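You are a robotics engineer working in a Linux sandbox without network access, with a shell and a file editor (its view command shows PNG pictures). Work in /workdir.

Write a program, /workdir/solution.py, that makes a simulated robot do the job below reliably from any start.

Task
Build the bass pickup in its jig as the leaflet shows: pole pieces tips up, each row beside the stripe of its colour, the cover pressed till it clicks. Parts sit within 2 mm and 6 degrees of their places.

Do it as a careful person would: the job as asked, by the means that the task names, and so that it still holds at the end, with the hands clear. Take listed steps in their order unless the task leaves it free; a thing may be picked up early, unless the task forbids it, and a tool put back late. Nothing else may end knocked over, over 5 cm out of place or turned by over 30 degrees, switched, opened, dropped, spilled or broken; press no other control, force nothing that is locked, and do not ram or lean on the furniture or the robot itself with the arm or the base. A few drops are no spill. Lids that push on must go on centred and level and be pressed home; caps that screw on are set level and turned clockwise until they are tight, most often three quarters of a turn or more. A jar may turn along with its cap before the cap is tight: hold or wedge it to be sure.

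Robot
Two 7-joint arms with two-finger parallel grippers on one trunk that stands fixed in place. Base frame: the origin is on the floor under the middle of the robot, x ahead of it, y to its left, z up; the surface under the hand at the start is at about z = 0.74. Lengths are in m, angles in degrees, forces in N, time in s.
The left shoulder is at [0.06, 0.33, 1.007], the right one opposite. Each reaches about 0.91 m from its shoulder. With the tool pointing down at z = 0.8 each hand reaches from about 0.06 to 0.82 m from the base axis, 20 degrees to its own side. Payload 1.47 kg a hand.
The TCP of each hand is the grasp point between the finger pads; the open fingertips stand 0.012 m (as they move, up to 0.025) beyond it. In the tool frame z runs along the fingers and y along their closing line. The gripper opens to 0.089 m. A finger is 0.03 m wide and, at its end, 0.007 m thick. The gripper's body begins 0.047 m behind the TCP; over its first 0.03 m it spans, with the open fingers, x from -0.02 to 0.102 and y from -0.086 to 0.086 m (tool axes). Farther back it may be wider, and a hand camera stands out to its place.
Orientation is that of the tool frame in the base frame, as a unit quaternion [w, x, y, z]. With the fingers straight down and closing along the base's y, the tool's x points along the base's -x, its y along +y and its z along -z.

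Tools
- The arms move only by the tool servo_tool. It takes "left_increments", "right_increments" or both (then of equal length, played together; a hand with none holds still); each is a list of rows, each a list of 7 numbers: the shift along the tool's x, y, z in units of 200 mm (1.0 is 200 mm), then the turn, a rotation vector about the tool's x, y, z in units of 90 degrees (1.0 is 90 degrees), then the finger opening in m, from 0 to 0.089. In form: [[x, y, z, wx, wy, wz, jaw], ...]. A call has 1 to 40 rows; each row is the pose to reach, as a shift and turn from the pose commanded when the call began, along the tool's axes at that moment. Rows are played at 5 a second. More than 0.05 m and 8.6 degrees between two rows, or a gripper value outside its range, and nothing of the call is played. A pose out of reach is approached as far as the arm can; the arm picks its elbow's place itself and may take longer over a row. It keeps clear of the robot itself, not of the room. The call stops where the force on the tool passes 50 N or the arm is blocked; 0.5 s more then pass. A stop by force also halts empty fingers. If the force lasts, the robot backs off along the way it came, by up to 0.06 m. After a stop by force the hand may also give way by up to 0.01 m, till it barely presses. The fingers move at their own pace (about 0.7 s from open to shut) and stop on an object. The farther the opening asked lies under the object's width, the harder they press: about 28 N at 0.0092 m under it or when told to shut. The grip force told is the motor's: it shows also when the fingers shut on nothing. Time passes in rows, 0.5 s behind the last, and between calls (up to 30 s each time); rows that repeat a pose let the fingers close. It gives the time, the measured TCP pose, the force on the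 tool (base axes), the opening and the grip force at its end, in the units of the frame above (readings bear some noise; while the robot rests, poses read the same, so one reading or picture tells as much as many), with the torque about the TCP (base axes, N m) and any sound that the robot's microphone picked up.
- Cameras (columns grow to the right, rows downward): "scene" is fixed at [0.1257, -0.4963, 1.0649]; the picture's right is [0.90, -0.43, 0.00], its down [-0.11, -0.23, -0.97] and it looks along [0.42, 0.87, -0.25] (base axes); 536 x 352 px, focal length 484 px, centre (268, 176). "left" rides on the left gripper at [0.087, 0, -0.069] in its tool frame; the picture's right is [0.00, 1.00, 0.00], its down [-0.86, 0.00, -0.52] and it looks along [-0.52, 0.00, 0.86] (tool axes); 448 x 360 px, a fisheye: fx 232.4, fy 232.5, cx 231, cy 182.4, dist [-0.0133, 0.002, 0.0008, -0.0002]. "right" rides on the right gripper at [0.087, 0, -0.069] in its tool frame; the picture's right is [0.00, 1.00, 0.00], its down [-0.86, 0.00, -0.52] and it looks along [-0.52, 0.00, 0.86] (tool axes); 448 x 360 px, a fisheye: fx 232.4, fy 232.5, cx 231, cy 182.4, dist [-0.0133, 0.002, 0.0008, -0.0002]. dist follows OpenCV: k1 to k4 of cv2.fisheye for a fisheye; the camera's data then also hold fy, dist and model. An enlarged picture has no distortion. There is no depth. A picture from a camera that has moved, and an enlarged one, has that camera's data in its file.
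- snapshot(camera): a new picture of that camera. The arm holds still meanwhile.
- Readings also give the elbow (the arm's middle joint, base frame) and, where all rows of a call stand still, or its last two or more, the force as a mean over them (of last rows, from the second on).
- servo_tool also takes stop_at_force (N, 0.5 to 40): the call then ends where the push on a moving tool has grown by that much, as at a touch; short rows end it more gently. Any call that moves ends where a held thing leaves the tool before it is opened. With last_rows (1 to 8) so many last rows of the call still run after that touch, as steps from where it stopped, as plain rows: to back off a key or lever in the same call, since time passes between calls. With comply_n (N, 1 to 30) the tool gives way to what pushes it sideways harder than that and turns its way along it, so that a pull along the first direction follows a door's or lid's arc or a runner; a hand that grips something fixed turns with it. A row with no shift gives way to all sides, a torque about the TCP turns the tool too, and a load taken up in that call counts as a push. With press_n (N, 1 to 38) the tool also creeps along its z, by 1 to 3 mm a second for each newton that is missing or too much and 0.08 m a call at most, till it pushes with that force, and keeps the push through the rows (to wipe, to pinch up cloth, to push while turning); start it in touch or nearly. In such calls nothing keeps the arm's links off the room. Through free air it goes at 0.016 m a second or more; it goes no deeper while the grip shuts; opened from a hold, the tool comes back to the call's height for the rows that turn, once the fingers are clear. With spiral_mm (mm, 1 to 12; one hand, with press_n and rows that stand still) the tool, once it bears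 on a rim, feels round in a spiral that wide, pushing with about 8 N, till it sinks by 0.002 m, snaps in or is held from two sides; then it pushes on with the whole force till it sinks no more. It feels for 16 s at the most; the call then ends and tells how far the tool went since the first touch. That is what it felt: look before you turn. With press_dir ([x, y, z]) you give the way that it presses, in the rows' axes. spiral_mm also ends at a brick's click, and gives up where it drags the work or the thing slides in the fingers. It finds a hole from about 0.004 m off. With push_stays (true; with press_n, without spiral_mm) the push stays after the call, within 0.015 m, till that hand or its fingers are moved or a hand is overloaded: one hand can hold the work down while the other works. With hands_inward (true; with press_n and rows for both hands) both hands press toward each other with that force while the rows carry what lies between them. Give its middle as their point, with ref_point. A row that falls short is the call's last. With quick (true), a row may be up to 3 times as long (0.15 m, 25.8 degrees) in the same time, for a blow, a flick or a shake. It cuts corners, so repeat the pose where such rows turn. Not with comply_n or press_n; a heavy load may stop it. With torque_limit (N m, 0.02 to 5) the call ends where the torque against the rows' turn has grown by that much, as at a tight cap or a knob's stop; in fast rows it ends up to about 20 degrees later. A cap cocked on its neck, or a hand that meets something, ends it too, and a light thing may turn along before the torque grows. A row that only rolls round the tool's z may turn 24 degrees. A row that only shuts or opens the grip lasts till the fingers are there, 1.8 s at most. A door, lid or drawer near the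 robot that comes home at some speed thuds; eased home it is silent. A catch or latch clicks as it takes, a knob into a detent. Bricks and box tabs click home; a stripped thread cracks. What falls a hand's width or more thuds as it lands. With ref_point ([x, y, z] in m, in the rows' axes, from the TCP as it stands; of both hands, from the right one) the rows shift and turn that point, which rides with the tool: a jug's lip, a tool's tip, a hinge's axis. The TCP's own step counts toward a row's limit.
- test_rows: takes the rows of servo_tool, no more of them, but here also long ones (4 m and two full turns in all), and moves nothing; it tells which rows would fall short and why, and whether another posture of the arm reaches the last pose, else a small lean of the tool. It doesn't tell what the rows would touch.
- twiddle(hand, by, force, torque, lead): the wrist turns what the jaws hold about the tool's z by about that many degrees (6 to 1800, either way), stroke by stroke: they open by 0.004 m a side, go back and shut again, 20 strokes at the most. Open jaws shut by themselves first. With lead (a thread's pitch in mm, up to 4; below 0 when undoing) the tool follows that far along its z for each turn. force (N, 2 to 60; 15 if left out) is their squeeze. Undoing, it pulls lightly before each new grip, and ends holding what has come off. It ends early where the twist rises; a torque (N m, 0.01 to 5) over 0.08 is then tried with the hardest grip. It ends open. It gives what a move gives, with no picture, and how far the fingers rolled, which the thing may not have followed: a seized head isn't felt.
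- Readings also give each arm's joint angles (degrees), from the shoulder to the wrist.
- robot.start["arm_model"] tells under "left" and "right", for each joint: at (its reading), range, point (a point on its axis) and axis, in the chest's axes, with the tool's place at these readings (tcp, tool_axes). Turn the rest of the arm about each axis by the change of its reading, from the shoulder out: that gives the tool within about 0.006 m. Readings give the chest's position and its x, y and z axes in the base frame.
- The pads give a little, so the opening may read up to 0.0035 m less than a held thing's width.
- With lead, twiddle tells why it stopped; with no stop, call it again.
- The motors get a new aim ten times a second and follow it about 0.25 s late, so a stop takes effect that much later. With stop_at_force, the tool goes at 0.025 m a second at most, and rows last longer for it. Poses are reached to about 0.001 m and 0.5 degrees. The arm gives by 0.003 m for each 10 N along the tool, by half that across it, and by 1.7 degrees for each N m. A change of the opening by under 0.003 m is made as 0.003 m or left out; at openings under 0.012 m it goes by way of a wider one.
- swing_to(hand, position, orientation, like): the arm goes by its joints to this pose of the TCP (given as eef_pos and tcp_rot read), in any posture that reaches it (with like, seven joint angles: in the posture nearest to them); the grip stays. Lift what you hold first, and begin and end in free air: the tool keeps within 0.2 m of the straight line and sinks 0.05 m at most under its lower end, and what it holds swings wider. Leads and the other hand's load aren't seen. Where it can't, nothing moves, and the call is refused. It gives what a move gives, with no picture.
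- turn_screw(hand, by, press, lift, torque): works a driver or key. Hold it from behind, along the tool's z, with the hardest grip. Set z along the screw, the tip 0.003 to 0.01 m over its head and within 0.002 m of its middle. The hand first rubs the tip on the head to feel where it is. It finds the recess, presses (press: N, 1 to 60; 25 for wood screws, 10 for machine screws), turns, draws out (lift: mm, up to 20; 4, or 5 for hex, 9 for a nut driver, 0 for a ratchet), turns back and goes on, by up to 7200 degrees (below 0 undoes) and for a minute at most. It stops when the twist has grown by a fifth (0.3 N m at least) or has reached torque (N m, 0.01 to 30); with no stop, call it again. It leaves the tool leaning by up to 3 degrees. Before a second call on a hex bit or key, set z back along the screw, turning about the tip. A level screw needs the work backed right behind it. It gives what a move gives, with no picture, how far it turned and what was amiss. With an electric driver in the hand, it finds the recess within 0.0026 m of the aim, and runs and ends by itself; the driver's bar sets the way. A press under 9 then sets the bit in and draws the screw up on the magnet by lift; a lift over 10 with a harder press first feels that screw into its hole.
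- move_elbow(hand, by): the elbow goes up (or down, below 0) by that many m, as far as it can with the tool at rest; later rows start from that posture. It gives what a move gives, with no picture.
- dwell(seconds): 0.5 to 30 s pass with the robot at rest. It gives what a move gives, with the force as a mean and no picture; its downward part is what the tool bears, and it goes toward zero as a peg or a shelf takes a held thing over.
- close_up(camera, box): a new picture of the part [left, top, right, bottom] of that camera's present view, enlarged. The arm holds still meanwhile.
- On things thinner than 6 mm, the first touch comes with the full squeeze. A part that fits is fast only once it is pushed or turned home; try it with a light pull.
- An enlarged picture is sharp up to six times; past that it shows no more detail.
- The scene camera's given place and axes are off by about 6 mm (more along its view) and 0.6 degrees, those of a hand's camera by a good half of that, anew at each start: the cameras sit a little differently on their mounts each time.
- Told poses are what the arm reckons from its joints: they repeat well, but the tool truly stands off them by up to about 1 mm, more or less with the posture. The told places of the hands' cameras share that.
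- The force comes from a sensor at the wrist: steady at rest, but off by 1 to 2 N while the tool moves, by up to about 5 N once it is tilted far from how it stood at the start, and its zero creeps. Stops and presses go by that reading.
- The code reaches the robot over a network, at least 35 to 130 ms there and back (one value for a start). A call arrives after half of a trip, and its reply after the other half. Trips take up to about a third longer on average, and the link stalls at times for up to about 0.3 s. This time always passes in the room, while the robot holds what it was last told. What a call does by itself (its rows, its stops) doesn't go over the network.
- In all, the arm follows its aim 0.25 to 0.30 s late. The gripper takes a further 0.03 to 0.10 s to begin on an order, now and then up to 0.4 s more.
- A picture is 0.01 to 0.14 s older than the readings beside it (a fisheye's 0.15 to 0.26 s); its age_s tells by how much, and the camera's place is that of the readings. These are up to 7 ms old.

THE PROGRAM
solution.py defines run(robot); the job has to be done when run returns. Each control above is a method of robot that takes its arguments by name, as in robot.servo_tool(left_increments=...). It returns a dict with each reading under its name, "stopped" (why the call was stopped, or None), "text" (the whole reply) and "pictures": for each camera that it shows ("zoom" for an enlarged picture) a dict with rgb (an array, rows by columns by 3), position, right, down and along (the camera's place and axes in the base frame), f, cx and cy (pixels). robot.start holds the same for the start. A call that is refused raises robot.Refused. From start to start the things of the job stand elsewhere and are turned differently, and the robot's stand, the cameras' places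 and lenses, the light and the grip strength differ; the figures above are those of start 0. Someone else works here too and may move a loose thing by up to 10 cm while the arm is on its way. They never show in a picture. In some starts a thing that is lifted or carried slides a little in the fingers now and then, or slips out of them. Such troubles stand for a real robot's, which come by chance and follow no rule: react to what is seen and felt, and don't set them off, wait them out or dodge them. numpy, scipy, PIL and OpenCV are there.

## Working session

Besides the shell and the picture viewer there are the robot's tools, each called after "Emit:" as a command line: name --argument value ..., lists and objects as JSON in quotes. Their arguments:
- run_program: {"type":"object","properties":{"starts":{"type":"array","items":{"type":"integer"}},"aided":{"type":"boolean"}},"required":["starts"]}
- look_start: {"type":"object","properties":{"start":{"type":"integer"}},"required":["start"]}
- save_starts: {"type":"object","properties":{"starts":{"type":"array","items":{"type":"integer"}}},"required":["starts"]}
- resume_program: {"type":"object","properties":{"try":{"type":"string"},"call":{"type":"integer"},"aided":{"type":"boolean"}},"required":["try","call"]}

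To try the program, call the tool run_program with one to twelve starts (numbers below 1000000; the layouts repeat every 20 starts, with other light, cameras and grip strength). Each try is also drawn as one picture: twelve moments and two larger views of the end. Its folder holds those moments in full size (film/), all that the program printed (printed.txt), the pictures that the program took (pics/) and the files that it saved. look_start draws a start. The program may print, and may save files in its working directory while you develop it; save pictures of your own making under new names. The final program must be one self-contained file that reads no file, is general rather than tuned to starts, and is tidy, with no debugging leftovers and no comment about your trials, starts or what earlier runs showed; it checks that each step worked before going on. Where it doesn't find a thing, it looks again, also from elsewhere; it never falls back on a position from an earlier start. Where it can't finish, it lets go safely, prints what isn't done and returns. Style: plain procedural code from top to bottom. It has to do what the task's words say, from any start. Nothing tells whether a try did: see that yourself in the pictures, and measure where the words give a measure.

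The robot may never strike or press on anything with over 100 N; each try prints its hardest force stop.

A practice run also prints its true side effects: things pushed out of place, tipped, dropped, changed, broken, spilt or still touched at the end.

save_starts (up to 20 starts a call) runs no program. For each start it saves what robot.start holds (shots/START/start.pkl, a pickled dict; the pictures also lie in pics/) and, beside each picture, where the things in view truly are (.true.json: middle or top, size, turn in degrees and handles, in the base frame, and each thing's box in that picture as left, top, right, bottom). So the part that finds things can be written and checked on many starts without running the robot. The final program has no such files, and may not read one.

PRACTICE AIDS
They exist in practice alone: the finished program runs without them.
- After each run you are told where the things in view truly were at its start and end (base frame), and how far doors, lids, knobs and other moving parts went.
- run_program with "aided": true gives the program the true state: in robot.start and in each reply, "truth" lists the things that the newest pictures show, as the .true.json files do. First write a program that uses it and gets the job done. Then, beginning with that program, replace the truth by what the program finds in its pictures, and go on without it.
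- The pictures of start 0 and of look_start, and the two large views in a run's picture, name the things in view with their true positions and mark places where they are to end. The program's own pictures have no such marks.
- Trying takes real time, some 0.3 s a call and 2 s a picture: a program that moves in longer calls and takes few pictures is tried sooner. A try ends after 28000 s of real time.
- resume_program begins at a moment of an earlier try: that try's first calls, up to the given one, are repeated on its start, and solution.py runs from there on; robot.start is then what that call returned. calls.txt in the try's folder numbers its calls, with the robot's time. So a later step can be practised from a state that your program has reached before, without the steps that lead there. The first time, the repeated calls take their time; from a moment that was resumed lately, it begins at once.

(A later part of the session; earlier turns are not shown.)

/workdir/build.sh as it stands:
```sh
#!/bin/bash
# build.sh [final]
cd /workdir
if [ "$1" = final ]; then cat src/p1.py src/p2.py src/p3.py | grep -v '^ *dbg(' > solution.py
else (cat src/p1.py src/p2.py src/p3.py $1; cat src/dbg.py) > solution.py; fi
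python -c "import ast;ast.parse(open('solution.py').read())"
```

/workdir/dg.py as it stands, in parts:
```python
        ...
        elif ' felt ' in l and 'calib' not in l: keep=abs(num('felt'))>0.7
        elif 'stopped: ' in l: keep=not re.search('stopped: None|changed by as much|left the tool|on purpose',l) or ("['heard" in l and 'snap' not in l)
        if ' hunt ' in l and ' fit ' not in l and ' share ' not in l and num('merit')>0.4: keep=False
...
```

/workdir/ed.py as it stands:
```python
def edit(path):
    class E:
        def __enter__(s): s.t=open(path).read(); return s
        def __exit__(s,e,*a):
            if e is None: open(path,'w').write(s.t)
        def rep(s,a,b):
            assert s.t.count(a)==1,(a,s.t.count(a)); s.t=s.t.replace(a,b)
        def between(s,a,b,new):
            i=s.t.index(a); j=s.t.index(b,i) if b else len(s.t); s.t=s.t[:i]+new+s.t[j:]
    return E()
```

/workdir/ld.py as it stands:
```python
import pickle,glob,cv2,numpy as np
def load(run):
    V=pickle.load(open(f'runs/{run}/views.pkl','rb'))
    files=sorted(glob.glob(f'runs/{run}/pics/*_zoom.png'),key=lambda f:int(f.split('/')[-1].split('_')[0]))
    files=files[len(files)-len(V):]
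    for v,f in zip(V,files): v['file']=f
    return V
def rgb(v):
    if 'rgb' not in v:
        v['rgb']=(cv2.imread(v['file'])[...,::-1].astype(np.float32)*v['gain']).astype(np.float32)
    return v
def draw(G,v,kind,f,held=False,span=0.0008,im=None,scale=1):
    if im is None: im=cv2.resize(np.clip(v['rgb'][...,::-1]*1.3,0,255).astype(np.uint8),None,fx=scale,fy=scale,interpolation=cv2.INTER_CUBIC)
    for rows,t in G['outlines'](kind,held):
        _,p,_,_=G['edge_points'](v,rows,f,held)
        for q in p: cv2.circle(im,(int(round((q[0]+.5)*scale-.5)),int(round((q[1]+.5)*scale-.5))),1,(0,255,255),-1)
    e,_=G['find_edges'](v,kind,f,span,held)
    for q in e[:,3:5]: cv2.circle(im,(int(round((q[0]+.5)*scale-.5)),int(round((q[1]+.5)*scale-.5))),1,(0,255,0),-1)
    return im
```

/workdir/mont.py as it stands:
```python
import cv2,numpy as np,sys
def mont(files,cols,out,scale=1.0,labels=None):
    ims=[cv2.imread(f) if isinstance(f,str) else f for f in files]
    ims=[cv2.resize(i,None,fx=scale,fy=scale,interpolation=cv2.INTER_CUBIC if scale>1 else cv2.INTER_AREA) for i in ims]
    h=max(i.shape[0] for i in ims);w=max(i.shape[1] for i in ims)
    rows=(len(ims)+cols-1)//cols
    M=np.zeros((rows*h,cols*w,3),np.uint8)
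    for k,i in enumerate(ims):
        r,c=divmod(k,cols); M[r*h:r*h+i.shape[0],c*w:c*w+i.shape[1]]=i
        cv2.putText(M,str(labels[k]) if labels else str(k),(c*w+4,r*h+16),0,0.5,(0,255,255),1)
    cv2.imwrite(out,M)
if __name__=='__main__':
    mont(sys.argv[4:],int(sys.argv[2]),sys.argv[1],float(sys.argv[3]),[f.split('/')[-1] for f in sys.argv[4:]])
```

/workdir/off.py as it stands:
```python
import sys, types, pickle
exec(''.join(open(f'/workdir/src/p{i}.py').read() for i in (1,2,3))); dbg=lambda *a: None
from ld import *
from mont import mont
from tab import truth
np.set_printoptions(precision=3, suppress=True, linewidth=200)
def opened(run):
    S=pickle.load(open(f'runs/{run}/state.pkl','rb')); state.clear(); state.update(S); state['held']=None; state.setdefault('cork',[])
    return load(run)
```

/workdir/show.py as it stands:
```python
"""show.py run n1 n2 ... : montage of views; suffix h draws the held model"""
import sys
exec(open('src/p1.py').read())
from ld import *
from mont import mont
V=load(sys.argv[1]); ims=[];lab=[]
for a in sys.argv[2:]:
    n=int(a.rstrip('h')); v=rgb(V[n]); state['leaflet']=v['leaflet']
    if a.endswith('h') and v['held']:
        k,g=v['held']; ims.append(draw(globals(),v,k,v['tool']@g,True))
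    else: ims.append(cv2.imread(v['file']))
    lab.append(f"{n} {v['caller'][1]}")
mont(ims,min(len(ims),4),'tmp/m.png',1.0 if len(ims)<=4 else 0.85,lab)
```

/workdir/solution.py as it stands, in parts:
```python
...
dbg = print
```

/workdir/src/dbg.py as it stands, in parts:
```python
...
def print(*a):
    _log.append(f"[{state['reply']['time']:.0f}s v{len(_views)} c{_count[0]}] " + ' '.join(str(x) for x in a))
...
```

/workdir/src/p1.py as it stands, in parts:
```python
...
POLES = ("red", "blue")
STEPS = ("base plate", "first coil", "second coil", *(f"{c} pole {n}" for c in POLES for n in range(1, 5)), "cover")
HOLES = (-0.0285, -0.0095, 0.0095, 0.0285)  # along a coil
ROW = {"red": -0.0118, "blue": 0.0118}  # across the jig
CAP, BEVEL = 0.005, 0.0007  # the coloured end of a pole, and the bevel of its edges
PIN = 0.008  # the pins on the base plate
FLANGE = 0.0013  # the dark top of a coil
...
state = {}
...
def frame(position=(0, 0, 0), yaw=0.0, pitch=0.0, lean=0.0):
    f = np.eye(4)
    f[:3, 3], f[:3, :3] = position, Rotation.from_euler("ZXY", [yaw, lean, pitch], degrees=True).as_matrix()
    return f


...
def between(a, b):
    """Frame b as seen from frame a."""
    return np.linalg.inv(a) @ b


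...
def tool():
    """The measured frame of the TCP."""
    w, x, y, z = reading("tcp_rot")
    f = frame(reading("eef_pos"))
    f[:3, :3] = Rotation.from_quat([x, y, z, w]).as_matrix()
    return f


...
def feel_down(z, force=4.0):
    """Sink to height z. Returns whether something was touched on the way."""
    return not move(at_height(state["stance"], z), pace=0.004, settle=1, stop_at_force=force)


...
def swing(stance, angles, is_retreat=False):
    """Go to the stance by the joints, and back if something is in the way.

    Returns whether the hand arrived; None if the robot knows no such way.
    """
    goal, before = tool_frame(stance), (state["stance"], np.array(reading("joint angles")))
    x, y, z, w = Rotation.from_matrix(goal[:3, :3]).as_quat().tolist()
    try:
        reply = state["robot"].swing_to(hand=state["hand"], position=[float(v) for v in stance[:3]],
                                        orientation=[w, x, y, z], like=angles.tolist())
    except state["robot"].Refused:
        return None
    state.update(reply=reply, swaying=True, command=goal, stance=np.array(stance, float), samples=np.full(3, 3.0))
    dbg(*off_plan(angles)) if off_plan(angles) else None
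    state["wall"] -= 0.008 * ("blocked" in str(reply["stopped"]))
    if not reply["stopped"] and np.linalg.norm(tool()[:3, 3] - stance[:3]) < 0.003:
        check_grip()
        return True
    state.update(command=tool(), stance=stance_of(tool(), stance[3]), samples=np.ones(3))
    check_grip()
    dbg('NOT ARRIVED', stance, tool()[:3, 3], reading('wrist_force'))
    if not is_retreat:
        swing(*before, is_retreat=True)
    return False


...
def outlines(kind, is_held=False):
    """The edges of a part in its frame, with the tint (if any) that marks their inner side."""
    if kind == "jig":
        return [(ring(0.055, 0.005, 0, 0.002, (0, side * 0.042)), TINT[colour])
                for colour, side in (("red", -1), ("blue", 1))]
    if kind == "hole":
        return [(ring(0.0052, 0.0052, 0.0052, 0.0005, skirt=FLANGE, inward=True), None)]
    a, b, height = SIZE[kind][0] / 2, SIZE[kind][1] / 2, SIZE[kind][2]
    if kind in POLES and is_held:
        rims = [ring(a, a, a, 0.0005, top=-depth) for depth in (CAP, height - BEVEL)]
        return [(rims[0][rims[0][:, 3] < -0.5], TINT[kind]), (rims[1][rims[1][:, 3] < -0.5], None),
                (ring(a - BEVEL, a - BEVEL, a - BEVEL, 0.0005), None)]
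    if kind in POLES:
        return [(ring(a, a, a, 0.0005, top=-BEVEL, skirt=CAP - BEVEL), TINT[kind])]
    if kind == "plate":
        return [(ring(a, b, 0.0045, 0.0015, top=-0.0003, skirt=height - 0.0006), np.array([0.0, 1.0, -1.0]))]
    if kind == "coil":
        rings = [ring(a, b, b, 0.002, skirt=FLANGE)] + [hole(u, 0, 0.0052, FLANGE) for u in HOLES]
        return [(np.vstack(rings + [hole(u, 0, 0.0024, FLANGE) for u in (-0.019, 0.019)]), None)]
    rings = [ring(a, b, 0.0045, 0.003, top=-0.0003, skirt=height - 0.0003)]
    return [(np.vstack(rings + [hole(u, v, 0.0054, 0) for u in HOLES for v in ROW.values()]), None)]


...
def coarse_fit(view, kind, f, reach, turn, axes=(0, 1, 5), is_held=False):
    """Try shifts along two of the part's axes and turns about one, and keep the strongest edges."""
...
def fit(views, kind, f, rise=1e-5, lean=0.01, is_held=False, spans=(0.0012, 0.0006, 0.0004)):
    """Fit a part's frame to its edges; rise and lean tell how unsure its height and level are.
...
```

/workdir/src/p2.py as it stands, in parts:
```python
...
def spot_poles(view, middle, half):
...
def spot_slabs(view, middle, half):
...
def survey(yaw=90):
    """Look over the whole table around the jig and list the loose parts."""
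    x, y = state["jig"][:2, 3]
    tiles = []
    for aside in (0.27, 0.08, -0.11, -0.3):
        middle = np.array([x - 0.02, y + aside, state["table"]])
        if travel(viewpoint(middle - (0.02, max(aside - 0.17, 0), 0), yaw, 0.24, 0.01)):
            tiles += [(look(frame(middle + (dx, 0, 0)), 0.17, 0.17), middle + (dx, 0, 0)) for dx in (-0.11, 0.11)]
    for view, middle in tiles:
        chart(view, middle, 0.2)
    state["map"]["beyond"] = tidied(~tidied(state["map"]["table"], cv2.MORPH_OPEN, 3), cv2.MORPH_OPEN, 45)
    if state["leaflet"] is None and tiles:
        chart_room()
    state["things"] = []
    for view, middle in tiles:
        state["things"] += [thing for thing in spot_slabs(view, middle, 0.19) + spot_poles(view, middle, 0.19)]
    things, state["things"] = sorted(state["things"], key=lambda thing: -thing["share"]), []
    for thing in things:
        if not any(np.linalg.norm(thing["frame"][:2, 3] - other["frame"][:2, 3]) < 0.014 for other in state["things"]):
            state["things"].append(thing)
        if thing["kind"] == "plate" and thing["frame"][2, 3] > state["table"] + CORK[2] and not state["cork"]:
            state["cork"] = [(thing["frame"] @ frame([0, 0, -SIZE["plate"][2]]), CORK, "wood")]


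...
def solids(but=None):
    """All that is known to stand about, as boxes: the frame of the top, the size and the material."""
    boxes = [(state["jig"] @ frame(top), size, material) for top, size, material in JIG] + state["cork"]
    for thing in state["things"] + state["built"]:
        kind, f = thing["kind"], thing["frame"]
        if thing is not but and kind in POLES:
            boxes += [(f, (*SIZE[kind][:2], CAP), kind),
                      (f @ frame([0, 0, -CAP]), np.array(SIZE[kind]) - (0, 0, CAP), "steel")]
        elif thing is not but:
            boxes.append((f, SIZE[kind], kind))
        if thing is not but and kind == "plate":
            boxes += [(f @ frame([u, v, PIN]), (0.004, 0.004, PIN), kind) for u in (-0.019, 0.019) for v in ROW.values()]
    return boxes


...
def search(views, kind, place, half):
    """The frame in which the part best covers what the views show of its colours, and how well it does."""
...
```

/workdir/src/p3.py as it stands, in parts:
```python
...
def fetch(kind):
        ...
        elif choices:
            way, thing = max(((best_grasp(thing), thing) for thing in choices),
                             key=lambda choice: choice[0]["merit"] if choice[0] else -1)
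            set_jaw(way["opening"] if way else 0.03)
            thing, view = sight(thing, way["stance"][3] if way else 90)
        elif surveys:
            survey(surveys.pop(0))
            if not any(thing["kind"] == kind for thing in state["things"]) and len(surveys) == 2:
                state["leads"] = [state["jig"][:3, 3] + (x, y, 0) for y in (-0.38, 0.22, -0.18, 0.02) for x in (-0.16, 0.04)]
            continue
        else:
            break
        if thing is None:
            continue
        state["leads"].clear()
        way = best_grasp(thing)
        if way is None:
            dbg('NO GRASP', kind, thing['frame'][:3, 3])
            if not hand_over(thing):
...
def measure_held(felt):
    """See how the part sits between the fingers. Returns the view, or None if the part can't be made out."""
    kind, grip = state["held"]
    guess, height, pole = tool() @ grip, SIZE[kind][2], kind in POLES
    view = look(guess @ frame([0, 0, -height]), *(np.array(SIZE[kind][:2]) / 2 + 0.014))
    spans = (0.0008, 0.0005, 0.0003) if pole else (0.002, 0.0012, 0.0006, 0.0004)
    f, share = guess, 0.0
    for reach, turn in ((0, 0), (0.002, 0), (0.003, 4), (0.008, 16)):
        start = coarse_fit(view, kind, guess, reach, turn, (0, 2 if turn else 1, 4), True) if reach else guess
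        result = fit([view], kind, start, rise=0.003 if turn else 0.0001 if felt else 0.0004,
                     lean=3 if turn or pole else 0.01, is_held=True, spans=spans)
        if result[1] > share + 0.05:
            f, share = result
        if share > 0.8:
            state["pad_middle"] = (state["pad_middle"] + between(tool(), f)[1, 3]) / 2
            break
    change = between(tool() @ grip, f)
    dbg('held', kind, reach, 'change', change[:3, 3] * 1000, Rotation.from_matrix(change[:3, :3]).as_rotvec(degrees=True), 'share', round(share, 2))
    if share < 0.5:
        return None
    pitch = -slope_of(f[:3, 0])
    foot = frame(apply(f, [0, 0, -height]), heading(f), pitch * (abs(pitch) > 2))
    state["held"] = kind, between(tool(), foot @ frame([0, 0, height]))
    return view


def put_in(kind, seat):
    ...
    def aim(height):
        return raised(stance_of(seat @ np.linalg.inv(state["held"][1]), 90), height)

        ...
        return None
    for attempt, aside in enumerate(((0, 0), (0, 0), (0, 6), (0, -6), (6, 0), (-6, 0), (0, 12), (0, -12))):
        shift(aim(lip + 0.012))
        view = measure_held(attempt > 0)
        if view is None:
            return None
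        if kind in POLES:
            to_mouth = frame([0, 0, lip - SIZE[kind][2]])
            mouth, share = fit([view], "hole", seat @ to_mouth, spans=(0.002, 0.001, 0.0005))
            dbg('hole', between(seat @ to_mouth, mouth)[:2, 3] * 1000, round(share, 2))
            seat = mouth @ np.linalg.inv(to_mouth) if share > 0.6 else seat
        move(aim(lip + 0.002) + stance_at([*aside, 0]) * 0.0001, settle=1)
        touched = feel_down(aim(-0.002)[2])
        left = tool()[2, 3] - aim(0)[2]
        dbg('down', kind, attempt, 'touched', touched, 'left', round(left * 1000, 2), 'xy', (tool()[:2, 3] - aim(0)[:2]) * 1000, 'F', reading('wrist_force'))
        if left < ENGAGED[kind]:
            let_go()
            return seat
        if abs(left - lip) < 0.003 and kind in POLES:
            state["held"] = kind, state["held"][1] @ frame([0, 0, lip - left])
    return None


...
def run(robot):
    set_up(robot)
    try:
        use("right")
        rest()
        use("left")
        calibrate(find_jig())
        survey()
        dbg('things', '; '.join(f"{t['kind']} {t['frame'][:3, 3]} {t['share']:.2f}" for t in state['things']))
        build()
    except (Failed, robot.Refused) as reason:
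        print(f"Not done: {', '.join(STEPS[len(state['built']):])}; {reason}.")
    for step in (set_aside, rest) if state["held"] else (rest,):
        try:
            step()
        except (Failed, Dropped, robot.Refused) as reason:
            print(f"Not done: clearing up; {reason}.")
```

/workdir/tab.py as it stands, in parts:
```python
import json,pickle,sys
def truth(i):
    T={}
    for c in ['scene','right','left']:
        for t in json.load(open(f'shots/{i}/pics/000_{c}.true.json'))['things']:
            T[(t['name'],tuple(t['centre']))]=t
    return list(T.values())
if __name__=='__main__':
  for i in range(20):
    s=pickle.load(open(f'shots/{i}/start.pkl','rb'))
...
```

```bash
cd /workdir && awk '/c29[0-9]\]|c3[0-3][0-9]\]/' runs/042_start115/log.txt | grep -v "dwell\|route" | sed 's/stopped: stopped in row \([0-9]*\).*got J/STOP\1 J/; s/stopped: None//; s/  */ /g' | cut -c1-190 | sed -n '8,75p'
```

```text
[330s v54 c298] servo_tool [0.333, 0.1384, 0.7898] J [143.2, 15.1, -103.5, 155.3, 28.7, 31.7, -105.6] F [-0.2, 0.4, -0.5] []
[331s v54 c299] servo_tool [0.3327, 0.1379, 0.7767] J [135.2, 11.3, -95.5, 155.9, 24.8, 27.5, -102.5] F [-0.3, 0.3, -0.1] []
[332s v54 c300] servo_tool [0.3327, 0.138, 0.7767] J [135.3, 11.3, -95.5, 155.9, 24.8, 27.5, -102.5] F [-0.4, 0.4, -0.1] []
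[334s v54 c300] gripped 0.0092 27.9 dz 0.6527047557497445
[334s v54 c301] servo_tool [0.3335, 0.1391, 0.7989] J [147.1, 17.3, -107.6, 155.0, 30.2, 34.2, -106.8] F [-0.2, 0.5, -0.3] []
[334s v54 c302] swing_to [0.3503, 0.1687, 0.8434] J [159.3, 22.3, -128.2, 153.6, 25.4, 43.7, -110.0] F [-0.2, 0.2, -0.4] []
[336s v54 c303] swing_to [0.4907, 0.2106, 0.8525] J [82.2, 13.5, -67.8, 130.9, 17.9, 45.2, -88.2] F [-0.4, 0.3, -0.3] []
[338s v54 c304] swing_to [0.4914, 0.2108, 0.8242] J [73.5, 16.5, -58.4, 131.8, 21.6, 41.3, -90.9] F [-0.3, 0.4, -0.4] []
[340s v55 c306] held blue 0 change [ 0.329 0.2292 -0.1812] [-0.0324 0.1396 -0. ] share 0.95
[340s v55 c306] hole [-0.6009 -1.2977] 0.63
[340s v55 c307] servo_tool [0.492, 0.21, 0.8144] J [71.7, 18.2, -56.3, 131.8, 23.9, 40.3, -92.5] F [-0.2, 0.3, -0.2] []
[341s v55 c308] servo_tool [0.492, 0.2097, 0.8137] STOP2 J [71.4, 18.3, -56.0, 131.7, 24.0, 40.2, -92.5] F [-0.1, 0.5, -0.2] []
[342s v55 c308] down blue 0 touched True left 15.05 xy [-0.2217 0.1853] F [-0.1, 0.5, -0.2]
[342s v55 c309] servo_tool [0.4919, 0.2097, 0.825] J [73.0, 16.3, -57.8, 131.6, 21.3, 41.4, -90.6] F [-0.2, 0.3, -0.5] []
[343s v56 c310] held blue 0.002 change [ 1.2862 -0.2859 0.0028] [-0.2457 0.8275 0. ] share 0.93
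[343s v56 c310] hole [0. 0.] 0.0
[343s v56 c311] servo_tool [0.4919, 0.2084, 0.8159] J [71.5, 17.8, -56.0, 131.7, 23.3, 40.3, -91.8] F [-0.3, 0.2, -0.2] []
[344s v56 c312] servo_tool [0.4922, 0.2084, 0.8136] STOP2 J [70.9, 18.2, -55.4, 131.7, 23.6, 40.1, -92.1] F [-0.4, 0.3, -0.2] []
[346s v56 c312] down blue 1 touched True left 13.9 xy [ 0.3472 -0.0841] F [-0.4, 0.3, -0.2]
[346s v56 c313] servo_tool [0.4918, 0.2081, 0.8251] J [72.5, 16.1, -57.2, 131.5, 20.9, 41.3, -90.1] F [-0.2, 0.3, -0.4] []
[347s v57 c314] held blue 0 change [-0.1221 0.2117 0.0027] [-0.0215 0.5948 -0. ] share 0.96
[347s v57 c314] hole [0. 0.] 0.0
[347s v57 c315] servo_tool [0.4919, 0.2096, 0.8158] J [71.0, 17.5, -55.6, 131.9, 22.8, 40.2, -91.6] F [-0.2, 0.3, -0.1] []
[348s v57 c316] servo_tool [0.492, 0.2103, 0.8137] STOP2 J [70.4, 17.8, -55.0, 131.8, 23.2, 39.9, -92.0] F [-0.1, 0.0, 0.0] []
[349s v57 c316] down blue 2 touched True left 14.1 xy [-0.0606 1.4106] F [-0.1, 0.0, 0.0]
[349s v57 c317] servo_tool [0.492, 0.2087, 0.8258] J [72.0, 15.8, -56.8, 131.6, 20.3, 41.3, -89.8] F [-0.3, 0.4, -0.4] []
[350s v58 c318] held blue 0 change [ 0.2035 -0.2605 0.0018] [-0.1567 0.5325 0. ] share 0.93
[350s v58 c318] hole [-0.385 -0.5776] 0.54
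[350s v58 c319] servo_tool [0.4919, 0.2085, 0.815] J [70.4, 17.4, -54.8, 131.8, 22.6, 40.0, -91.3] F [-0.2, 0.2, -0.2] []
[351s v58 c320] servo_tool [0.4919, 0.2086, 0.8138] STOP2 J [70.0, 17.6, -54.4, 131.8, 22.8, 39.9, -91.5] F [0.1, 0.3, -0.3] []
[352s v58 c320] down blue 3 touched True left 14.1 xy [ 0.148 -0.251] F [0.1, 0.3, -0.3]
[352s v58 c321] servo_tool [0.4924, 0.209, 0.8251] J [71.3, 15.7, -56.1, 131.6, 20.1, 41.2, -89.7] F [-0.2, 0.2, -0.4] []
[353s v59 c322] held blue 0 change [0.1601 0.203 0.0035] [ 0.0642 0.9771 -0. ] share 0.96
[353s v59 c322] hole [-0.5914 -1.047 ] 0.5
[353s v59 c323] servo_tool [0.4924, 0.2088, 0.8156] J [69.9, 17.2, -54.4, 131.7, 22.1, 40.1, -91.0] F [-0.3, 0.2, -0.2] []
[354s v59 c324] servo_tool [0.4926, 0.2087, 0.8137] STOP3 J [69.4, 17.5, -53.8, 131.7, 22.5, 39.8, -91.3] F [-0.4, 0.2, -0.3] []
[355s v59 c324] down blue 4 touched True left 13.91 xy [ 0.6246 -0.1838] F [-0.4, 0.2, -0.3]
[355s v59 c325] servo_tool [0.4916, 0.2086, 0.8251] J [71.0, 15.6, -55.6, 131.5, 19.4, 41.4, -89.0] F [-0.1, 0.2, -0.2] []
[356s v60 c326] held blue 0 change [ 0.5534 -0.0986 0.0034] [0.086 0.8167 0. ] share 0.96
[356s v60 c326] hole [0. 0.] 0.0
[356s v60 c327] servo_tool [0.4915, 0.2084, 0.8153] J [69.5, 17.1, -54.0, 131.7, 21.4, 40.3, -90.4] F [-0.3, 0.1, -0.1] []
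[358s v60 c328] servo_tool [0.4918, 0.2084, 0.8138] STOP3 J [69.1, 17.4, -53.4, 131.6, 21.8, 40.0, -90.6] F [-0.3, 0.2, -0.1] []
[359s v60 c328] down blue 5 touched True left 14.11 xy [-0.2037 -0.0766] F [-0.3, 0.2, -0.1]
[359s v60 c329] servo_tool [0.492, 0.209, 0.8252] J [70.3, 15.5, -55.0, 131.4, 19.2, 41.4, -88.8] F [-0.2, 0.3, -0.2] []
[360s v61 c330] held blue 0 change [-0.0771 -0.1708 0.0027] [0.3291 0.7043 0. ] share 0.98
[360s v61 c330] hole [-0.0141 0.4022] 0.5
[360s v61 c331] servo_tool [0.492, 0.2107, 0.8157] J [68.8, 16.9, -53.5, 131.7, 21.0, 40.2, -90.3] F [-0.3, 0.2, -0.3] []
[361s v61 c332] servo_tool [0.4919, 0.2108, 0.8126] STOP3 J [68.2, 17.3, -52.8, 131.8, 21.6, 39.8, -90.7] F [-0.9, 0.6, 0.3] []
[362s v61 c332] down blue 6 touched True left 12.8 xy [-0.0357 2.0307] F [-0.9, 0.6, 0.3]
[362s v61 c333] servo_tool [0.4916, 0.2082, 0.8241] J [69.7, 15.3, -54.3, 131.5, 18.9, 41.1, -88.6] F [-0.3, 0.2, -0.3] []
[363s v62 c334] held blue 0 change [-0.5138 0.2912 -0.0004] [ 0.2396 -0.0434 -0. ] share 0.97
[363s v62 c334] hole [-0.2904 1.0176] 0.6
[363s v62 c335] servo_tool [0.4928, 0.2082, 0.8148] J [68.2, 17.0, -52.6, 131.5, 21.0, 40.1, -90.1] F [-0.2, -0.1, 0.1] []
[364s v62 c336] servo_tool [0.4928, 0.208, 0.8138] STOP2 J [67.8, 17.2, -52.2, 131.4, 21.2, 40.0, -90.2] F [-0.3, 0.3, 0.4] []
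[365s v62 c336] down blue 7 touched True left 15.2 xy [ 0.4961 -1.267 ] F [-0.3, 0.3, 0.4]
[365s v62 c337] swing_to [0.4919, 0.2084, 0.8422] J [77.1, 14.5, -62.2, 130.6, 18.4, 44.1, -88.3] F [-0.1, 0.2, -0.5] []
[366s v62 c338] swing_to [0.388, 0.2194, 0.8376] J [140.6, 19.9, -120.1, 151.1, 25.9, 42.4, -89.2] F [-0.2, 0.4, -0.3] []
[368s v62 c339] servo_tool [0.3881, 0.2193, 0.8376] J [140.5, 20.0, -120.0, 151.1, 26.0, 42.4, -89.3] F [-0.3, 0.3, -0.2] []
```

```bash
cd /workdir && cat > st_hole.py <<'E'
import re,glob,sys,numpy as np
rows=[]
for d in sorted(sum((glob.glob(f'runs/{p}*/log.txt') for p in sys.argv[1:]),[])):
    h=None
    for l in open(d):
        m=re.search(r' v(\d+) c\d+\] hole \[(.*?)\] ([\d.]+)',l)
        if m: h=(int(m[1]),*map(float,m[2].split()),float(m[3]))
        m=re.search(r'down (red|blue) (\d) touched \w+ left ([-\d.]+) xy \[(.*?)\]',l)
        if m and h: rows.append((d[5:-8],m[1],int(m[2]),float(m[3]),*h,*map(float,m[4].split())))
first=[r for r in rows if r[2]==0]
print(len(first),'first-attempt misses',sum(r[3]>9 for r in first))
for lo,hi in((0,.01),(.01,.6),(.6,.75),(.75,.9),(.9,1.1)):
    s=[r for r in first if lo<=r[7]<hi]
    if s: print(lo,hi,len(s),'miss',sum(r[3]>9 for r in s),'mean',np.mean([r[5:7] for r in s],0).round(2),'sd',np.std([r[5:7] for r in s],0).round(2))
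for c in ('red','blue'):
    s=[r for r in first if r[1]==c]; print(c,len(s),sum(r[3]>9 for r in s),'xy mean',np.mean([r[8:10] for r in s],0).round(2),np.std([r[8:10] for r in s],0).round(2))
for r in first:
    if r[3]>9: print(r)
E
python st_hole.py 042 029 030 031 | cut -c1-140 | head -60; python show.py 042_start115 54h 55h 56h 57h
```

```text
241 first-attempt misses 31
0 0.01 1 miss 0 mean [0. 0.] sd [0. 0.]
0.01 0.6 6 miss 3 mean [-0.42  0.36] sd [0.4  1.44]
0.6 0.75 2 miss 2 mean [-0.4  -0.46] sd [0.2  0.84]
0.75 0.9 6 miss 0 mean [0.38 0.14] sd [0.25 0.48]
0.9 1.1 226 miss 26 mean [ 0.67 -0.07] sd [0.65 0.41]
red 120 15 xy mean [ 0.17 -0.13] [0.21 0.29]
blue 121 16 xy mean [ 0.1  -0.09] [0.23 0.3 ]
('029_start0', 'blue', 0, 11.58, 61, -0.2319, -0.1615, 1.0, -0.0607, 0.2777)
('029_start1', 'red', 0, 12.81, 57, -0.2634, -0.0642, 1.0, 0.2813, -0.0965)
('029_start1', 'blue', 0, 13.58, 91, -0.2064, 0.3747, 0.74, -0.2762, -0.0248)
('029_start2', 'red', 0, 12.39, 42, 0.3774, 0.0875, 1.0, 0.0882, -0.5685)
('029_start4', 'red', 0, 13.84, 40, 0.2402, -0.3041, 1.0, 0.335, 0.6042)
('029_start4', 'blue', 0, 14.01, 81, -0.2677, 0.919, 0.37, -0.0862, 0.0038)
('029_start5', 'red', 0, 12.85, 47, -0.7924, -0.425, 1.0, 0.117, -0.4072)
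('029_start5', 'red', 0, 11.28, 54, -0.7013, -0.1179, 1.0, 0.2936, 0.3625)
('030_start10', 'red', 0, 12.45, 30, 0.5031, -0.1689, 1.0, 0.161, -0.1111)
('030_start10', 'blue', 0, 12.72, 57, 1.3155, 0.2287, 1.0, -0.1164, 0.2033)
('030_start12', 'red', 0, 12.56, 35, 0.5442, 0.1322, 1.0, -0.0524, -0.0351)
('030_start6', 'red', 0, 13.46, 38, 1.3342, -0.1276, 1.0, 0.6169, -0.2867)
('030_start6', 'blue', 0, 12.35, 75, 0.9727, -0.4849, 1.0, 0.0827, 0.2252)
('030_start9', 'red', 0, 13.62, 48, 0.9744, -0.1499, 1.0, 0.0531, -0.0892)
('030_start9', 'blue', 0, 14.72, 86, 0.9206, 0.088, 1.0, -0.1252, -0.1105)
('031_start14', 'blue', 0, 13.12, 56, 1.3372, -0.3575, 1.0, 0.1873, 0.0218)
('031_start15', 'red', 0, 13.72, 43, 1.0705, -0.0104, 0.95, 0.2235, -0.6721)
('031_start18', 'blue', 0, 13.21, 50, 0.7914, 0.0337, 1.0, 0.4165, -0.4161)
('042_start100', 'red', 0, 13.17, 46, 0.2417, -0.3711, 1.0, 0.1075, -0.2995)
('042_start100', 'red', 0, 13.51, 51, 0.4432, -0.5836, 1.0, -0.1705, -0.3556)
('042_start101', 'blue', 0, 13.58, 54, 0.3908, -0.1622, 1.0, 0.2567, -0.5132)
('042_start112', 'red', 0, 13.65, 42, 0.5976, 0.125, 0.94, -0.09, -0.4695)
('042_start112', 'blue', 0, 14.06, 47, -0.6273, -1.7566, 0.4, -0.0003, 0.0068)
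('042_start112', 'blue', 0, 12.45, 62, 1.9064, -0.1333, 1.0, 0.0702, 0.254)
('042_start115', 'blue', 0, 13.05, 46, -0.8796, -1.4511, 0.54, 0.3017, 0.6432)
('042_start115', 'blue', 0, 15.05, 55, -0.6009, -1.2977, 0.63, -0.2217, 0.1853)
('042_start116', 'red', 0, 12.72, 38, 0.4405, -0.5779, 0.94, 0.203, -0.3111)
('042_start116', 'blue', 0, 12.06, 65, 1.0541, 0.2749, 0.95, 0.3067, 0.2756)
('042_start117', 'red', 0, 13.17, 38, 0.4975, 0.3326, 1.0, 0.177, 0.1042)
('042_start117', 'blue', 0, 12.85, 49, 0.2855, 0.0384, 1.0, 0.0407, -0.5575)
('042_start118', 'blue', 0, 15.65, 54, -0.1753, -0.4904, 1.0, -0.0999, 0.0343)
```

View /workdir/tmp/m.png

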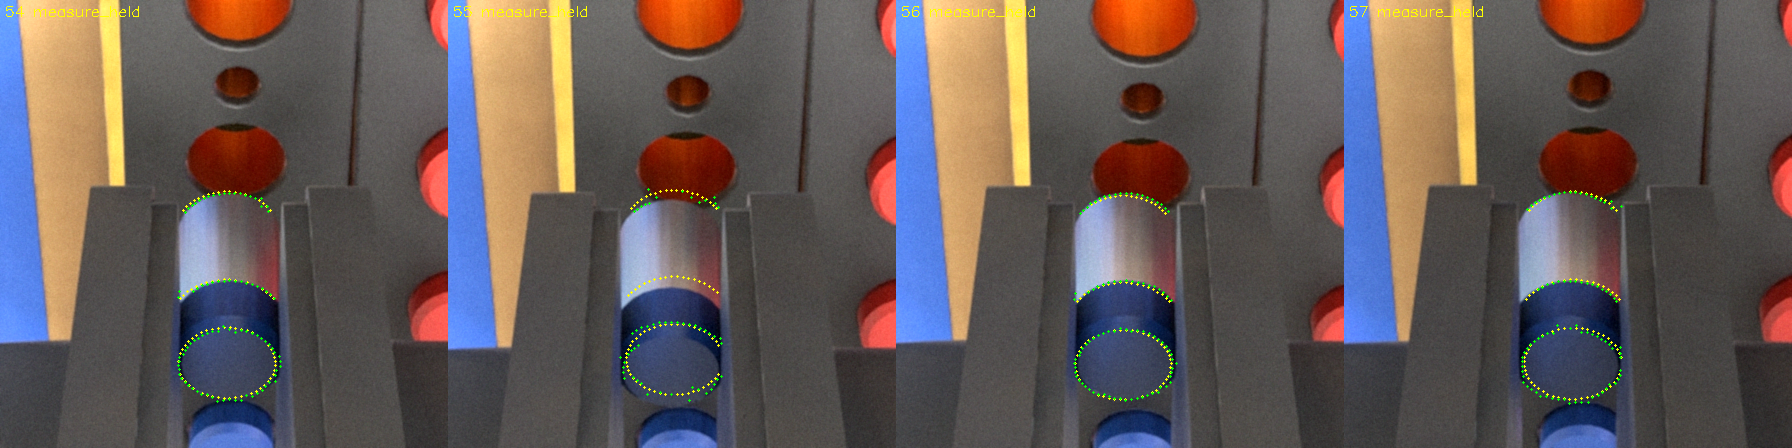

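```bash
cd /workdir && cat > t_hole.py <<'E'
exec(open('off.py').read())
import zlib,re
cases=[('042_start115',[46,47,55,56,57,58,59,60,61,62]),('042_start112',[47,48,49,50]),('029_start4',[81]),('029_start1',[91])]
ims=[]
for run,ns in cases:
    V=opened(run)
    for n in ns:
        v=rgb(V[n-1]); built=v['built']; kind=v['held'][0]
        coil=built[1+POLES.index(kind)]['frame']; k=(len(built)-3)%4
        mouth=coil@frame([-HOLES[k],0,0])
        out=[]
        for dy in (0,0.001,-0.001):
            f,s=fit([v],'hole',mouth@frame([0,dy,0]),spans=(0.002,0.001,0.0005)); out.append((between(mouth,f)[:2,3]*1000).round(2).tolist()+[round(s,2)])
        f,s=fit([v],'hole',coarse_fit(v,'hole',mouth,0.002,0),spans=(0.001,0.0005)); out.append((between(mouth,f)[:2,3]*1000).round(2).tolist()+[round(s,2)])
        print(run,n,out)
        if n in(55,46,47,81): ims.append(draw(globals(),v,'hole',mouth,False))
mont(ims[:4],4,'tmp/m.png',1.0)
E
python t_hole.py
```

```text
042_start115 46 [[-0.88, -1.45, 0.54], [1.68, 0.4, 1.0], [0.43, -1.53, 0.5], [1.68, 0.4, 1.0]]
042_start115 47 [[1.3, -0.0, 1.0], [1.3, -0.0, 1.0], [1.3, -0.01, 1.0], [1.31, -0.0, 1.0]]
042_start115 55 [[-0.6, -1.3, 0.63], [1.94, 0.51, 1.0], [-0.57, -1.29, 0.59], [1.98, 0.49, 1.0]]
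042_start115 56 [[-0.3, 1.01, 0.58], [-0.29, 1.31, 0.61], [-0.44, -1.42, 0.5], [2.1, 0.35, 1.0]]
042_start115 57 [[0.0, 1.42, 0.46], [1.81, 0.62, 1.0], [-0.51, -0.14, 0.56], [1.81, 0.62, 1.0]]
042_start115 58 [[1.64, 0.44, 1.0], [1.64, 0.44, 1.0], [0.0, -1.0, 0.0], [1.65, 0.43, 1.0]]
042_start115 59 [[1.06, 0.65, 0.62], [1.71, 0.32, 1.0], [0.0, -1.0, 0.0], [1.71, 0.32, 1.0]]
042_start115 60 [[-0.65, 1.81, 0.67], [-0.52, 1.11, 0.59], [-0.75, -2.08, 0.59], [1.91, 0.15, 1.0]]
042_start115 61 [[1.78, 0.35, 1.0], [1.78, 0.35, 1.0], [0.44, -1.57, 0.65], [1.78, 0.35, 1.0]]
042_start115 62 [[1.33, -0.04, 1.0], [1.33, -0.04, 1.0], [1.33, -0.04, 1.0], [1.33, -0.04, 1.0]]
042_start112 47 [[-0.63, -1.76, 0.4], [-0.42, 1.14, 0.4], [-0.52, -1.18, 0.58], [1.86, 0.28, 0.89]]
042_start112 48 [[-0.15, 1.02, 0.53], [-0.23, 1.22, 0.48], [-0.41, -0.34, 0.56], [2.08, 0.34, 1.0]]
042_start112 49 [[-0.14, 1.31, 0.53], [-0.1, 1.34, 0.53], [-0.13, -0.73, 0.45], [2.16, 0.49, 1.0]]
042_start112 50 [[1.41, 0.24, 1.0], [1.41, 0.24, 1.0], [1.41, 0.24, 1.0], [1.41, 0.24, 1.0]]
029_start4 81 [[-0.27, 0.92, 0.37], [-0.3, 0.95, 0.34], [0.0, -1.0, 0.0], [2.12, -0.12, 1.0]]
029_start1 91 [[-0.21, 0.37, 0.74], [0.19, 1.24, 0.75], [-0.33, -1.15, 0.52], [1.9, -0.23, 1.0]]
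```

View /workdir/tmp/m.png

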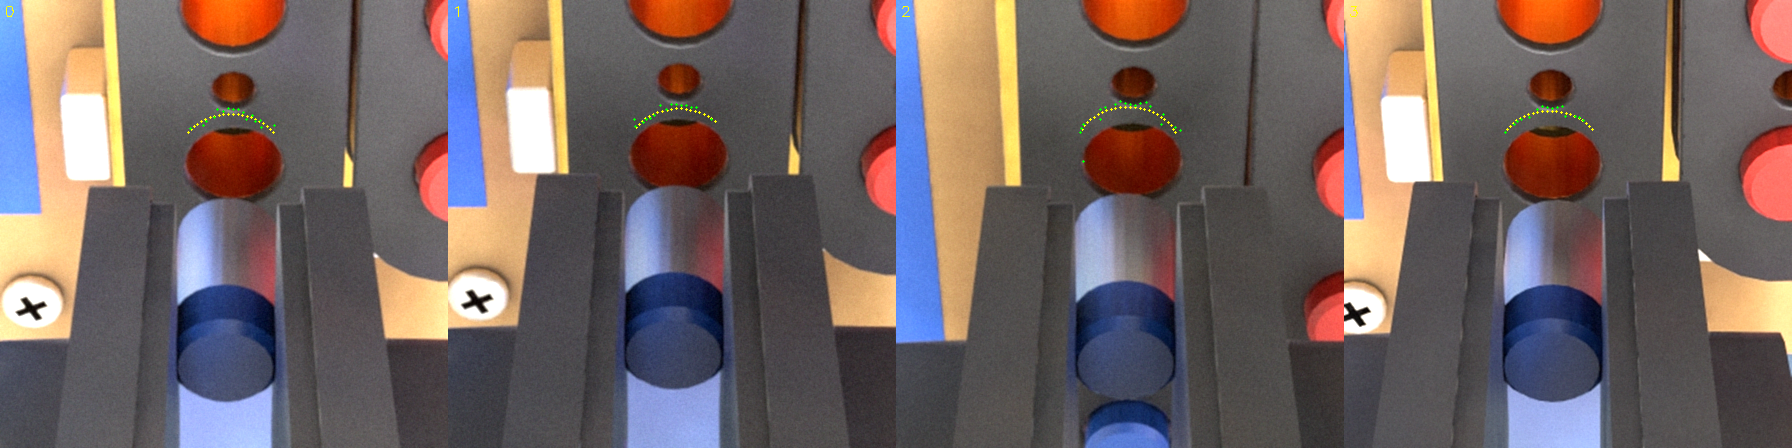

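```bash
cd /workdir && cat > t_hole2.py <<'E'
exec(open('off.py').read())
import re,glob
res=[]
for d in sorted(glob.glob('runs/042*')+glob.glob('runs/03[01]*')):
    run=d[5:]; V=opened(run)
    for m in re.finditer(r' v(\d+) c\d+\] hole \[(.*?)\] ([\d.]+)',open(d+'/log.txt').read()):
        n=int(m[1]); v=rgb(V[n-1]); built=v['built']; kind=v['held'][0]
        coil=built[1+POLES.index(kind)]['frame']; k=(len(built)-3)%4
        mouth=coil@frame([-HOLES[k],0,0])
        a,sa=fit([v],'hole',mouth,spans=(0.002,0.001,0.0005))
        b,sb=fit([v],'hole',coarse_fit(v,'hole',mouth,0.003,0),spans=(0.001,0.0005))
        res.append([*(between(mouth,a)[:2,3]*1000),sa,*(between(mouth,b)[:2,3]*1000),sb])
        if sb<0.9 or (sa>0.9 and np.hypot(*(a-b)[:2,3])>0.0002): print(run,n,np.round(res[-1],2))
        del v['rgb']
res=np.array(res); print(len(res),(res[:,2]<0.9).sum(),(res[:,5]<0.9).sum(),res[:,3:5].min(0),res[:,3:5].max(0))
E
python t_hole2.py
```

```text
030_start9 40 [ 0.77 -0.56  0.86  0.77 -0.56  0.86]
030_start9 50 [1.65 0.43 0.88 1.65 0.43 0.88]
031_start13 34 [0.19 0.26 0.8  0.19 0.26 0.85]
031_start13 38 [0.38 0.22 0.8  0.38 0.22 0.8 ]
031_start13 42 [-0.01  0.02  0.86 -0.01  0.02  0.86]
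042_start103 30 [ 0.6  -0.12  0.88  0.6  -0.12  0.88]
042_start112 47 [-0.63 -1.76  0.4   1.86  0.28  0.89]
042_start119 30 [0.17 0.13 0.92 0.19 0.14 0.87]
237 24 8 [-1.397 -1.152] [2.224 1.96 ]
```

```bash
cd /workdir && f(){ sed 's/stopped: stopped in row \([0-9]*\).*got J/STOP\1 J/; s/stopped: None//; s/  */ /g' | cut -c1-210; }; grep "c21[0-9]\]\|c22[0-5]\]" runs/042_start117/log.txt | grep -v "servo_tool\|swing_to\|dwell\|route" | f; echo; awk '/c3[5-9][0-9]\]|c40[0-9]\]/' runs/042_start101/log.txt | grep -v "servo_tool\|swing_to\|dwell\|route" | f; echo; grep "c23[5-9]\]\|c24[0-2]\]" runs/042_start113/log.txt | f
```

```text
[259s v41 c213] first look red [0.3728 0.0315 0.7583] moved 0.0004 [0.3731 0.0318 0.7583] share 0.98
[259s v41 c213] way stance [ 0.3731 0.019 0.7762 90. 0. 0. ] least 0.0095 width 0.0095 opening 0.0175 square 0.0 cost 0.0038 sink 0.0 gap 0.005 merit 0.0012
[263s v42 c216] second look [ 0.131 -0.0992 -0.2452] height -0.8 share 1.0
[267s v42 c219] gripped 0.0092 27.7 dz 0.3727183440996873
[276s v42 c225] set aside red [0.388 0.236 0.7408] [94. -0. 0.] True dz -0.07248292864336925 [108.4, 11.9, -85.9, 153.8, 26.4, 27.7, -87.4]

[410s v69 c350] hunt blue 4 [452.6 -36.6 746. ] tilt 91 yaw 179 merit 0.9
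[410s v69 c350] hunt fit [452.6 -36.6 746. ] tilt 90 yaw 179
[410s v69 c350] way stance [ 0.4446 -0.0365 0.7671 -0.6951 0. 0. ] least 0.0095 width 0.0095 opening 0.0175 square 0.0 cost 0.0006 sink 0.003 gap 0.0095 merit 0.0044
[421s v69 c356] gripped 0.0093 27.7 dz -1.8181819719644832
[435s v69 c362] set aside blue [0.484 0.172 0.7411] [225. 70. 0.] True dz -0.7228846858128302 [115.3, 70.6, -62.1, 134.3, -14.8, 28.8, 123.0]
[448s v70 c369] first look blue [0.484 0.172 0.7586] moved 0.0005 [0.4835 0.1721 0.7586] share 1.0
[448s v70 c369] way stance [ 0.4835 0.1721 0.7765 75. 0. 0. ] least 0.0095 width 0.0095 opening 0.0175 square 1.0 cost 0.0 sink 0.0 gap 0.0204 merit 0.005
[450s v71 c372] second look [ 0.3249 -0.2917 -0.3849] height -1.3 share 1.0
[455s v71 c375] gripped 0.0096 28.0 dz -0.08758670781128242
[461s v72 c381] held blue 0 change [ 0.2587 -0.1078 -0.3815] [-0.7719 0.2279 0. ] share 0.95
[461s v72 c381] hole [ 1.0177 -0.2123] 1.0
[464s v72 c383] down blue 0 touched True left 3.25 xy [0.245 0.337] F [0.1, -0.1, -0.1]
[471s v72 c389] blue felt 0.0
[473s v73 c392] inspect blue [-0.1084 -0.2382 -0. ] -0.0 coloured 0.98 share 0.65
[478s v74 c396] first look blue [0.6034 0.0828 0.7586] moved 0.0003 [0.6034 0.0832 0.7586] share 0.97
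[478s v74 c396] way stance [ 0.6034 0.0704 0.7765 90. 0. 0. ] least 0.0095 width 0.0095 opening 0.0175 square 0.0 cost 0.0038 sink 0.0 gap 0.0036 merit -0.0002
[483s v75 c399] second look [-0.1068 -0.1687 -0.2286] height -0.8 share 1.0
[488s v75 c402] gripped 0.0096 27.8 dz -0.14385621214862976
[496s v75 c408] set aside blue [0.484 0.172 0.7411] [90. -0. 0.] True dz 0.02751581667914671 [66.9, 23.4, -44.1, 130.3, 28.3, 35.8, -88.7]

[262s v43 c235] servo_tool [0.5277, 0.2095, 0.8387] J [59.4, 18.2, -46.5, 123.4, 18.6, 45.3, -89.1] F [-0.3, 0.5, -0.1] []
[263s v43 c235] route 1 [ 0.5343 -0.0352 0.8434 60. 0. 0. ] J [ 59. 35. -27. 93. 18. 56. -94.]
[263s v43 c236] swing_to [0.535, -0.0337, 0.8435] J [59.1, 34.8, -26.8, 93.5, 18.1, 56.0, -93.9] F [-0.4, 0.7, -0.1] []
[265s v43 c237] dwell [0.5349, -0.0337, 0.8436] J [59.2, 34.8, -26.8, 93.5, 18.1, 56.0, -93.9] F [-0.4, 0.5, -0.2] []
[267s v44 c238] first look blue [ 0.5168 -0.0655 0.7584] moved 0.0005 [ 0.517 -0.0651 0.7584] share 1.0
[267s v44 c238] way stance [ 0.517 -0.0651 0.7763 60. 0. 0. ] least 0.0095 width 0.0095 opening 0.0175 square 1.0 cost 0.0 sink 0.0 gap 0.0113 merit 0.005
[267s v44 c239] swing_to [0.519, -0.063, 0.7969] J [60.1, 39.8, -24.0, 93.2, 19.4, 51.2, -91.3] F [0.3, 0.9, -0.3] []
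[268s v44 c239] NOT ARRIVED [ 0.517 -0.0651 0.7959 60. 0. 0. ] [ 0.519 -0.063 0.7969] [0.3, 0.9, -0.3]
[268s v44 c240] swing_to [0.534, -0.0361, 0.842] J [60.9, 35.6, -28.7, 93.3, 19.6, 56.3, -94.5] F [-0.2, 0.9, -0.1] []
[270s v44 c241] servo_tool [0.534, -0.0351, 0.8435] J [60.9, 35.3, -28.8, 93.4, 19.5, 56.3, -94.6] F [0.1, 1.1, -0.2] []
[272s v44 c241] route 1 [ 0.454 -0.0351 0.8909 90. 0. 0. ] J [ 81. 22. -43. 108. 18. 57. -60.]
[272s v44 c242] swing_to [0.4538, -0.0353, 0.8909] J [77.8, 21.3, -38.9, 107.8, 16.1, 56.2, -58.3] F [-0.3, 0.8, 0.0] []
```

```bash
cd /workdir && python - <<'E'
from ed import edit
with edit('src/p1.py') as e:
    e.rep('''    if not reply["stopped"] and np.linalg.norm(tool()[:3, 3] - stance[:3]) < 0.003:''','''    if not reply["stopped"] and np.linalg.norm(tool()[:3, 3] - stance[:3]) < 0.005:''')
with edit('src/p3.py') as e:
    e.rep('''            mouth, share = fit([view], "hole", seat @ to_mouth, spans=(0.002, 0.001, 0.0005))
''','''            mouth = coarse_fit(view, "hole", seat @ to_mouth, 0.003, 0)
            mouth, share = fit([view], "hole", mouth, spans=(0.001, 0.0005))
''')
    e.rep('''if share > 0.6 else seat''','''if share > 0.7 else seat''')
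    e.rep('''        touched = feel_down(aim(-0.002)[2])
''','''        feel_down(aim(-0.002)[2])
''')
    e.rep(''''touched', touched, ''',''''touched', True, ''')
    e.rep('''    change = between(tool() @ grip, f)
    dbg('held', kind, reach, 'change', change[:3, 3] * 1000, Rotation.from_matrix(change[:3, :3]).as_rotvec(degrees=True), 'share', round(share, 2))
''','''    dbg('held', kind, reach, 'change', between(tool() @ grip, f)[:3, 3] * 1000, Rotation.from_matrix(between(tool() @ grip, f)[:3, :3]).as_rotvec(degrees=True), 'share', round(share, 2))
''')
E
./build.sh final; python -m pyflakes solution.py 2>&1 | head; awk 'length>120{print FILENAME": "FNR": "length}' solution.py; wc -l solution.py; python - <<'E'
import ast,re
src=open('/workdir/solution.py').read(); t=ast.parse(src)
names=[n.name for n in t.body if isinstance(n,(ast.FunctionDef,ast.ClassDef))]+[x.id for n in t.body if isinstance(n,ast.Assign) for tg in n.targets for x in ast.walk(tg) if isinstance(x,ast.Name)]
names+=['product','cv2','gaussian_filter1d','map_coordinates','least_squares','KDTree','Rotation']
for n in names:
    if len(re.findall(r'\b'+n+r'\b',src))<2: print('unused',n)
for fn in ast.walk(t):
    if isinstance(fn,ast.FunctionDef):
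        st={x.id for x in ast.walk(fn) if isinstance(x,ast.Name) and isinstance(x.ctx,ast.Store)}|{a.arg for a in fn.args.args}
        ld={x.id for x in ast.walk(fn) if isinstance(x,ast.Name) and isinstance(x.ctx,ast.Load)}
        if st-ld-{'_'}: print(fn.name,st-ld-{'_'})
E
```

```text
python3.13: No module named pyflakes
solution.py: 956: 121
solution.py: 1375: 125
1530 solution.py
unused run
```

```bash
cd /workdir && sed -n '956p;1375p' solution.py; python - <<'E'
from ed import edit
with edit('src/p2.py') as e:
    e.rep('''            boxes += [(f @ frame([u, v, PIN]), (0.004, 0.004, PIN), kind) for u in (-0.019, 0.019) for v in ROW.values()]
''','''            boxes += [(f @ frame([u, v, PIN]), (0.004, 0.004, PIN), kind) for u, v in product(PINS, ROW.values())]
''')
    e.rep('''        state["things"] += [thing for thing in spot_slabs(view, middle, 0.19) + spot_poles(view, middle, 0.19)]
''','''        state["things"] += spot_slabs(view, middle, 0.19) + spot_poles(view, middle, 0.19)
''')
with edit('src/p1.py') as e:
    e.rep('''HOLES = (-0.0285, -0.0095, 0.0095, 0.0285)  # along a coil
''','''HOLES, PINS = (-0.0285, -0.0095, 0.0095, 0.0285), (-0.019, 0.019)  # along a coil
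''')
    e.rep('''PIN = 0.008  # the pins on the base plate''','''PIN = 0.008  # the height of the base plate's pins''')
    e.rep('''for u in (-0.019, 0.019)]), None)]''','''for u in PINS]), None)]''')
with edit('src/p3.py') as e:
    e.rep('''                state["leads"] = [state["jig"][:3, 3] + (x, y, 0) for y in (-0.38, 0.22, -0.18, 0.02) for x in (-0.16, 0.04)]
''','''                state["leads"] = [state["jig"][:3, 3] + (x, y, 0)
                                  for y in (-0.38, 0.22, -0.18, 0.02) for x in (-0.16, 0.04)]
''')
    e.rep('''    except (Failed, robot.Refused) as reason:
        print(f"Not done: {''','''    except Exception as reason:  # whatever went wrong, the hand is cleared below
        dbg(__import__('traceback').format_exc())
        print(f"Not done: {''')
E
cat src/d.py; ./build.sh src/d.py
```

```text
            boxes += [(f @ frame([u, v, PIN]), (0.004, 0.004, PIN), kind) for u in (-0.019, 0.019) for v in ROW.values()]
                state["leads"] = [state["jig"][:3, 3] + (x, y, 0) for y in (-0.38, 0.22, -0.18, 0.02) for x in (-0.16, 0.04)]
VERBOSE = True
DROPS = 1
SEED = 1
```

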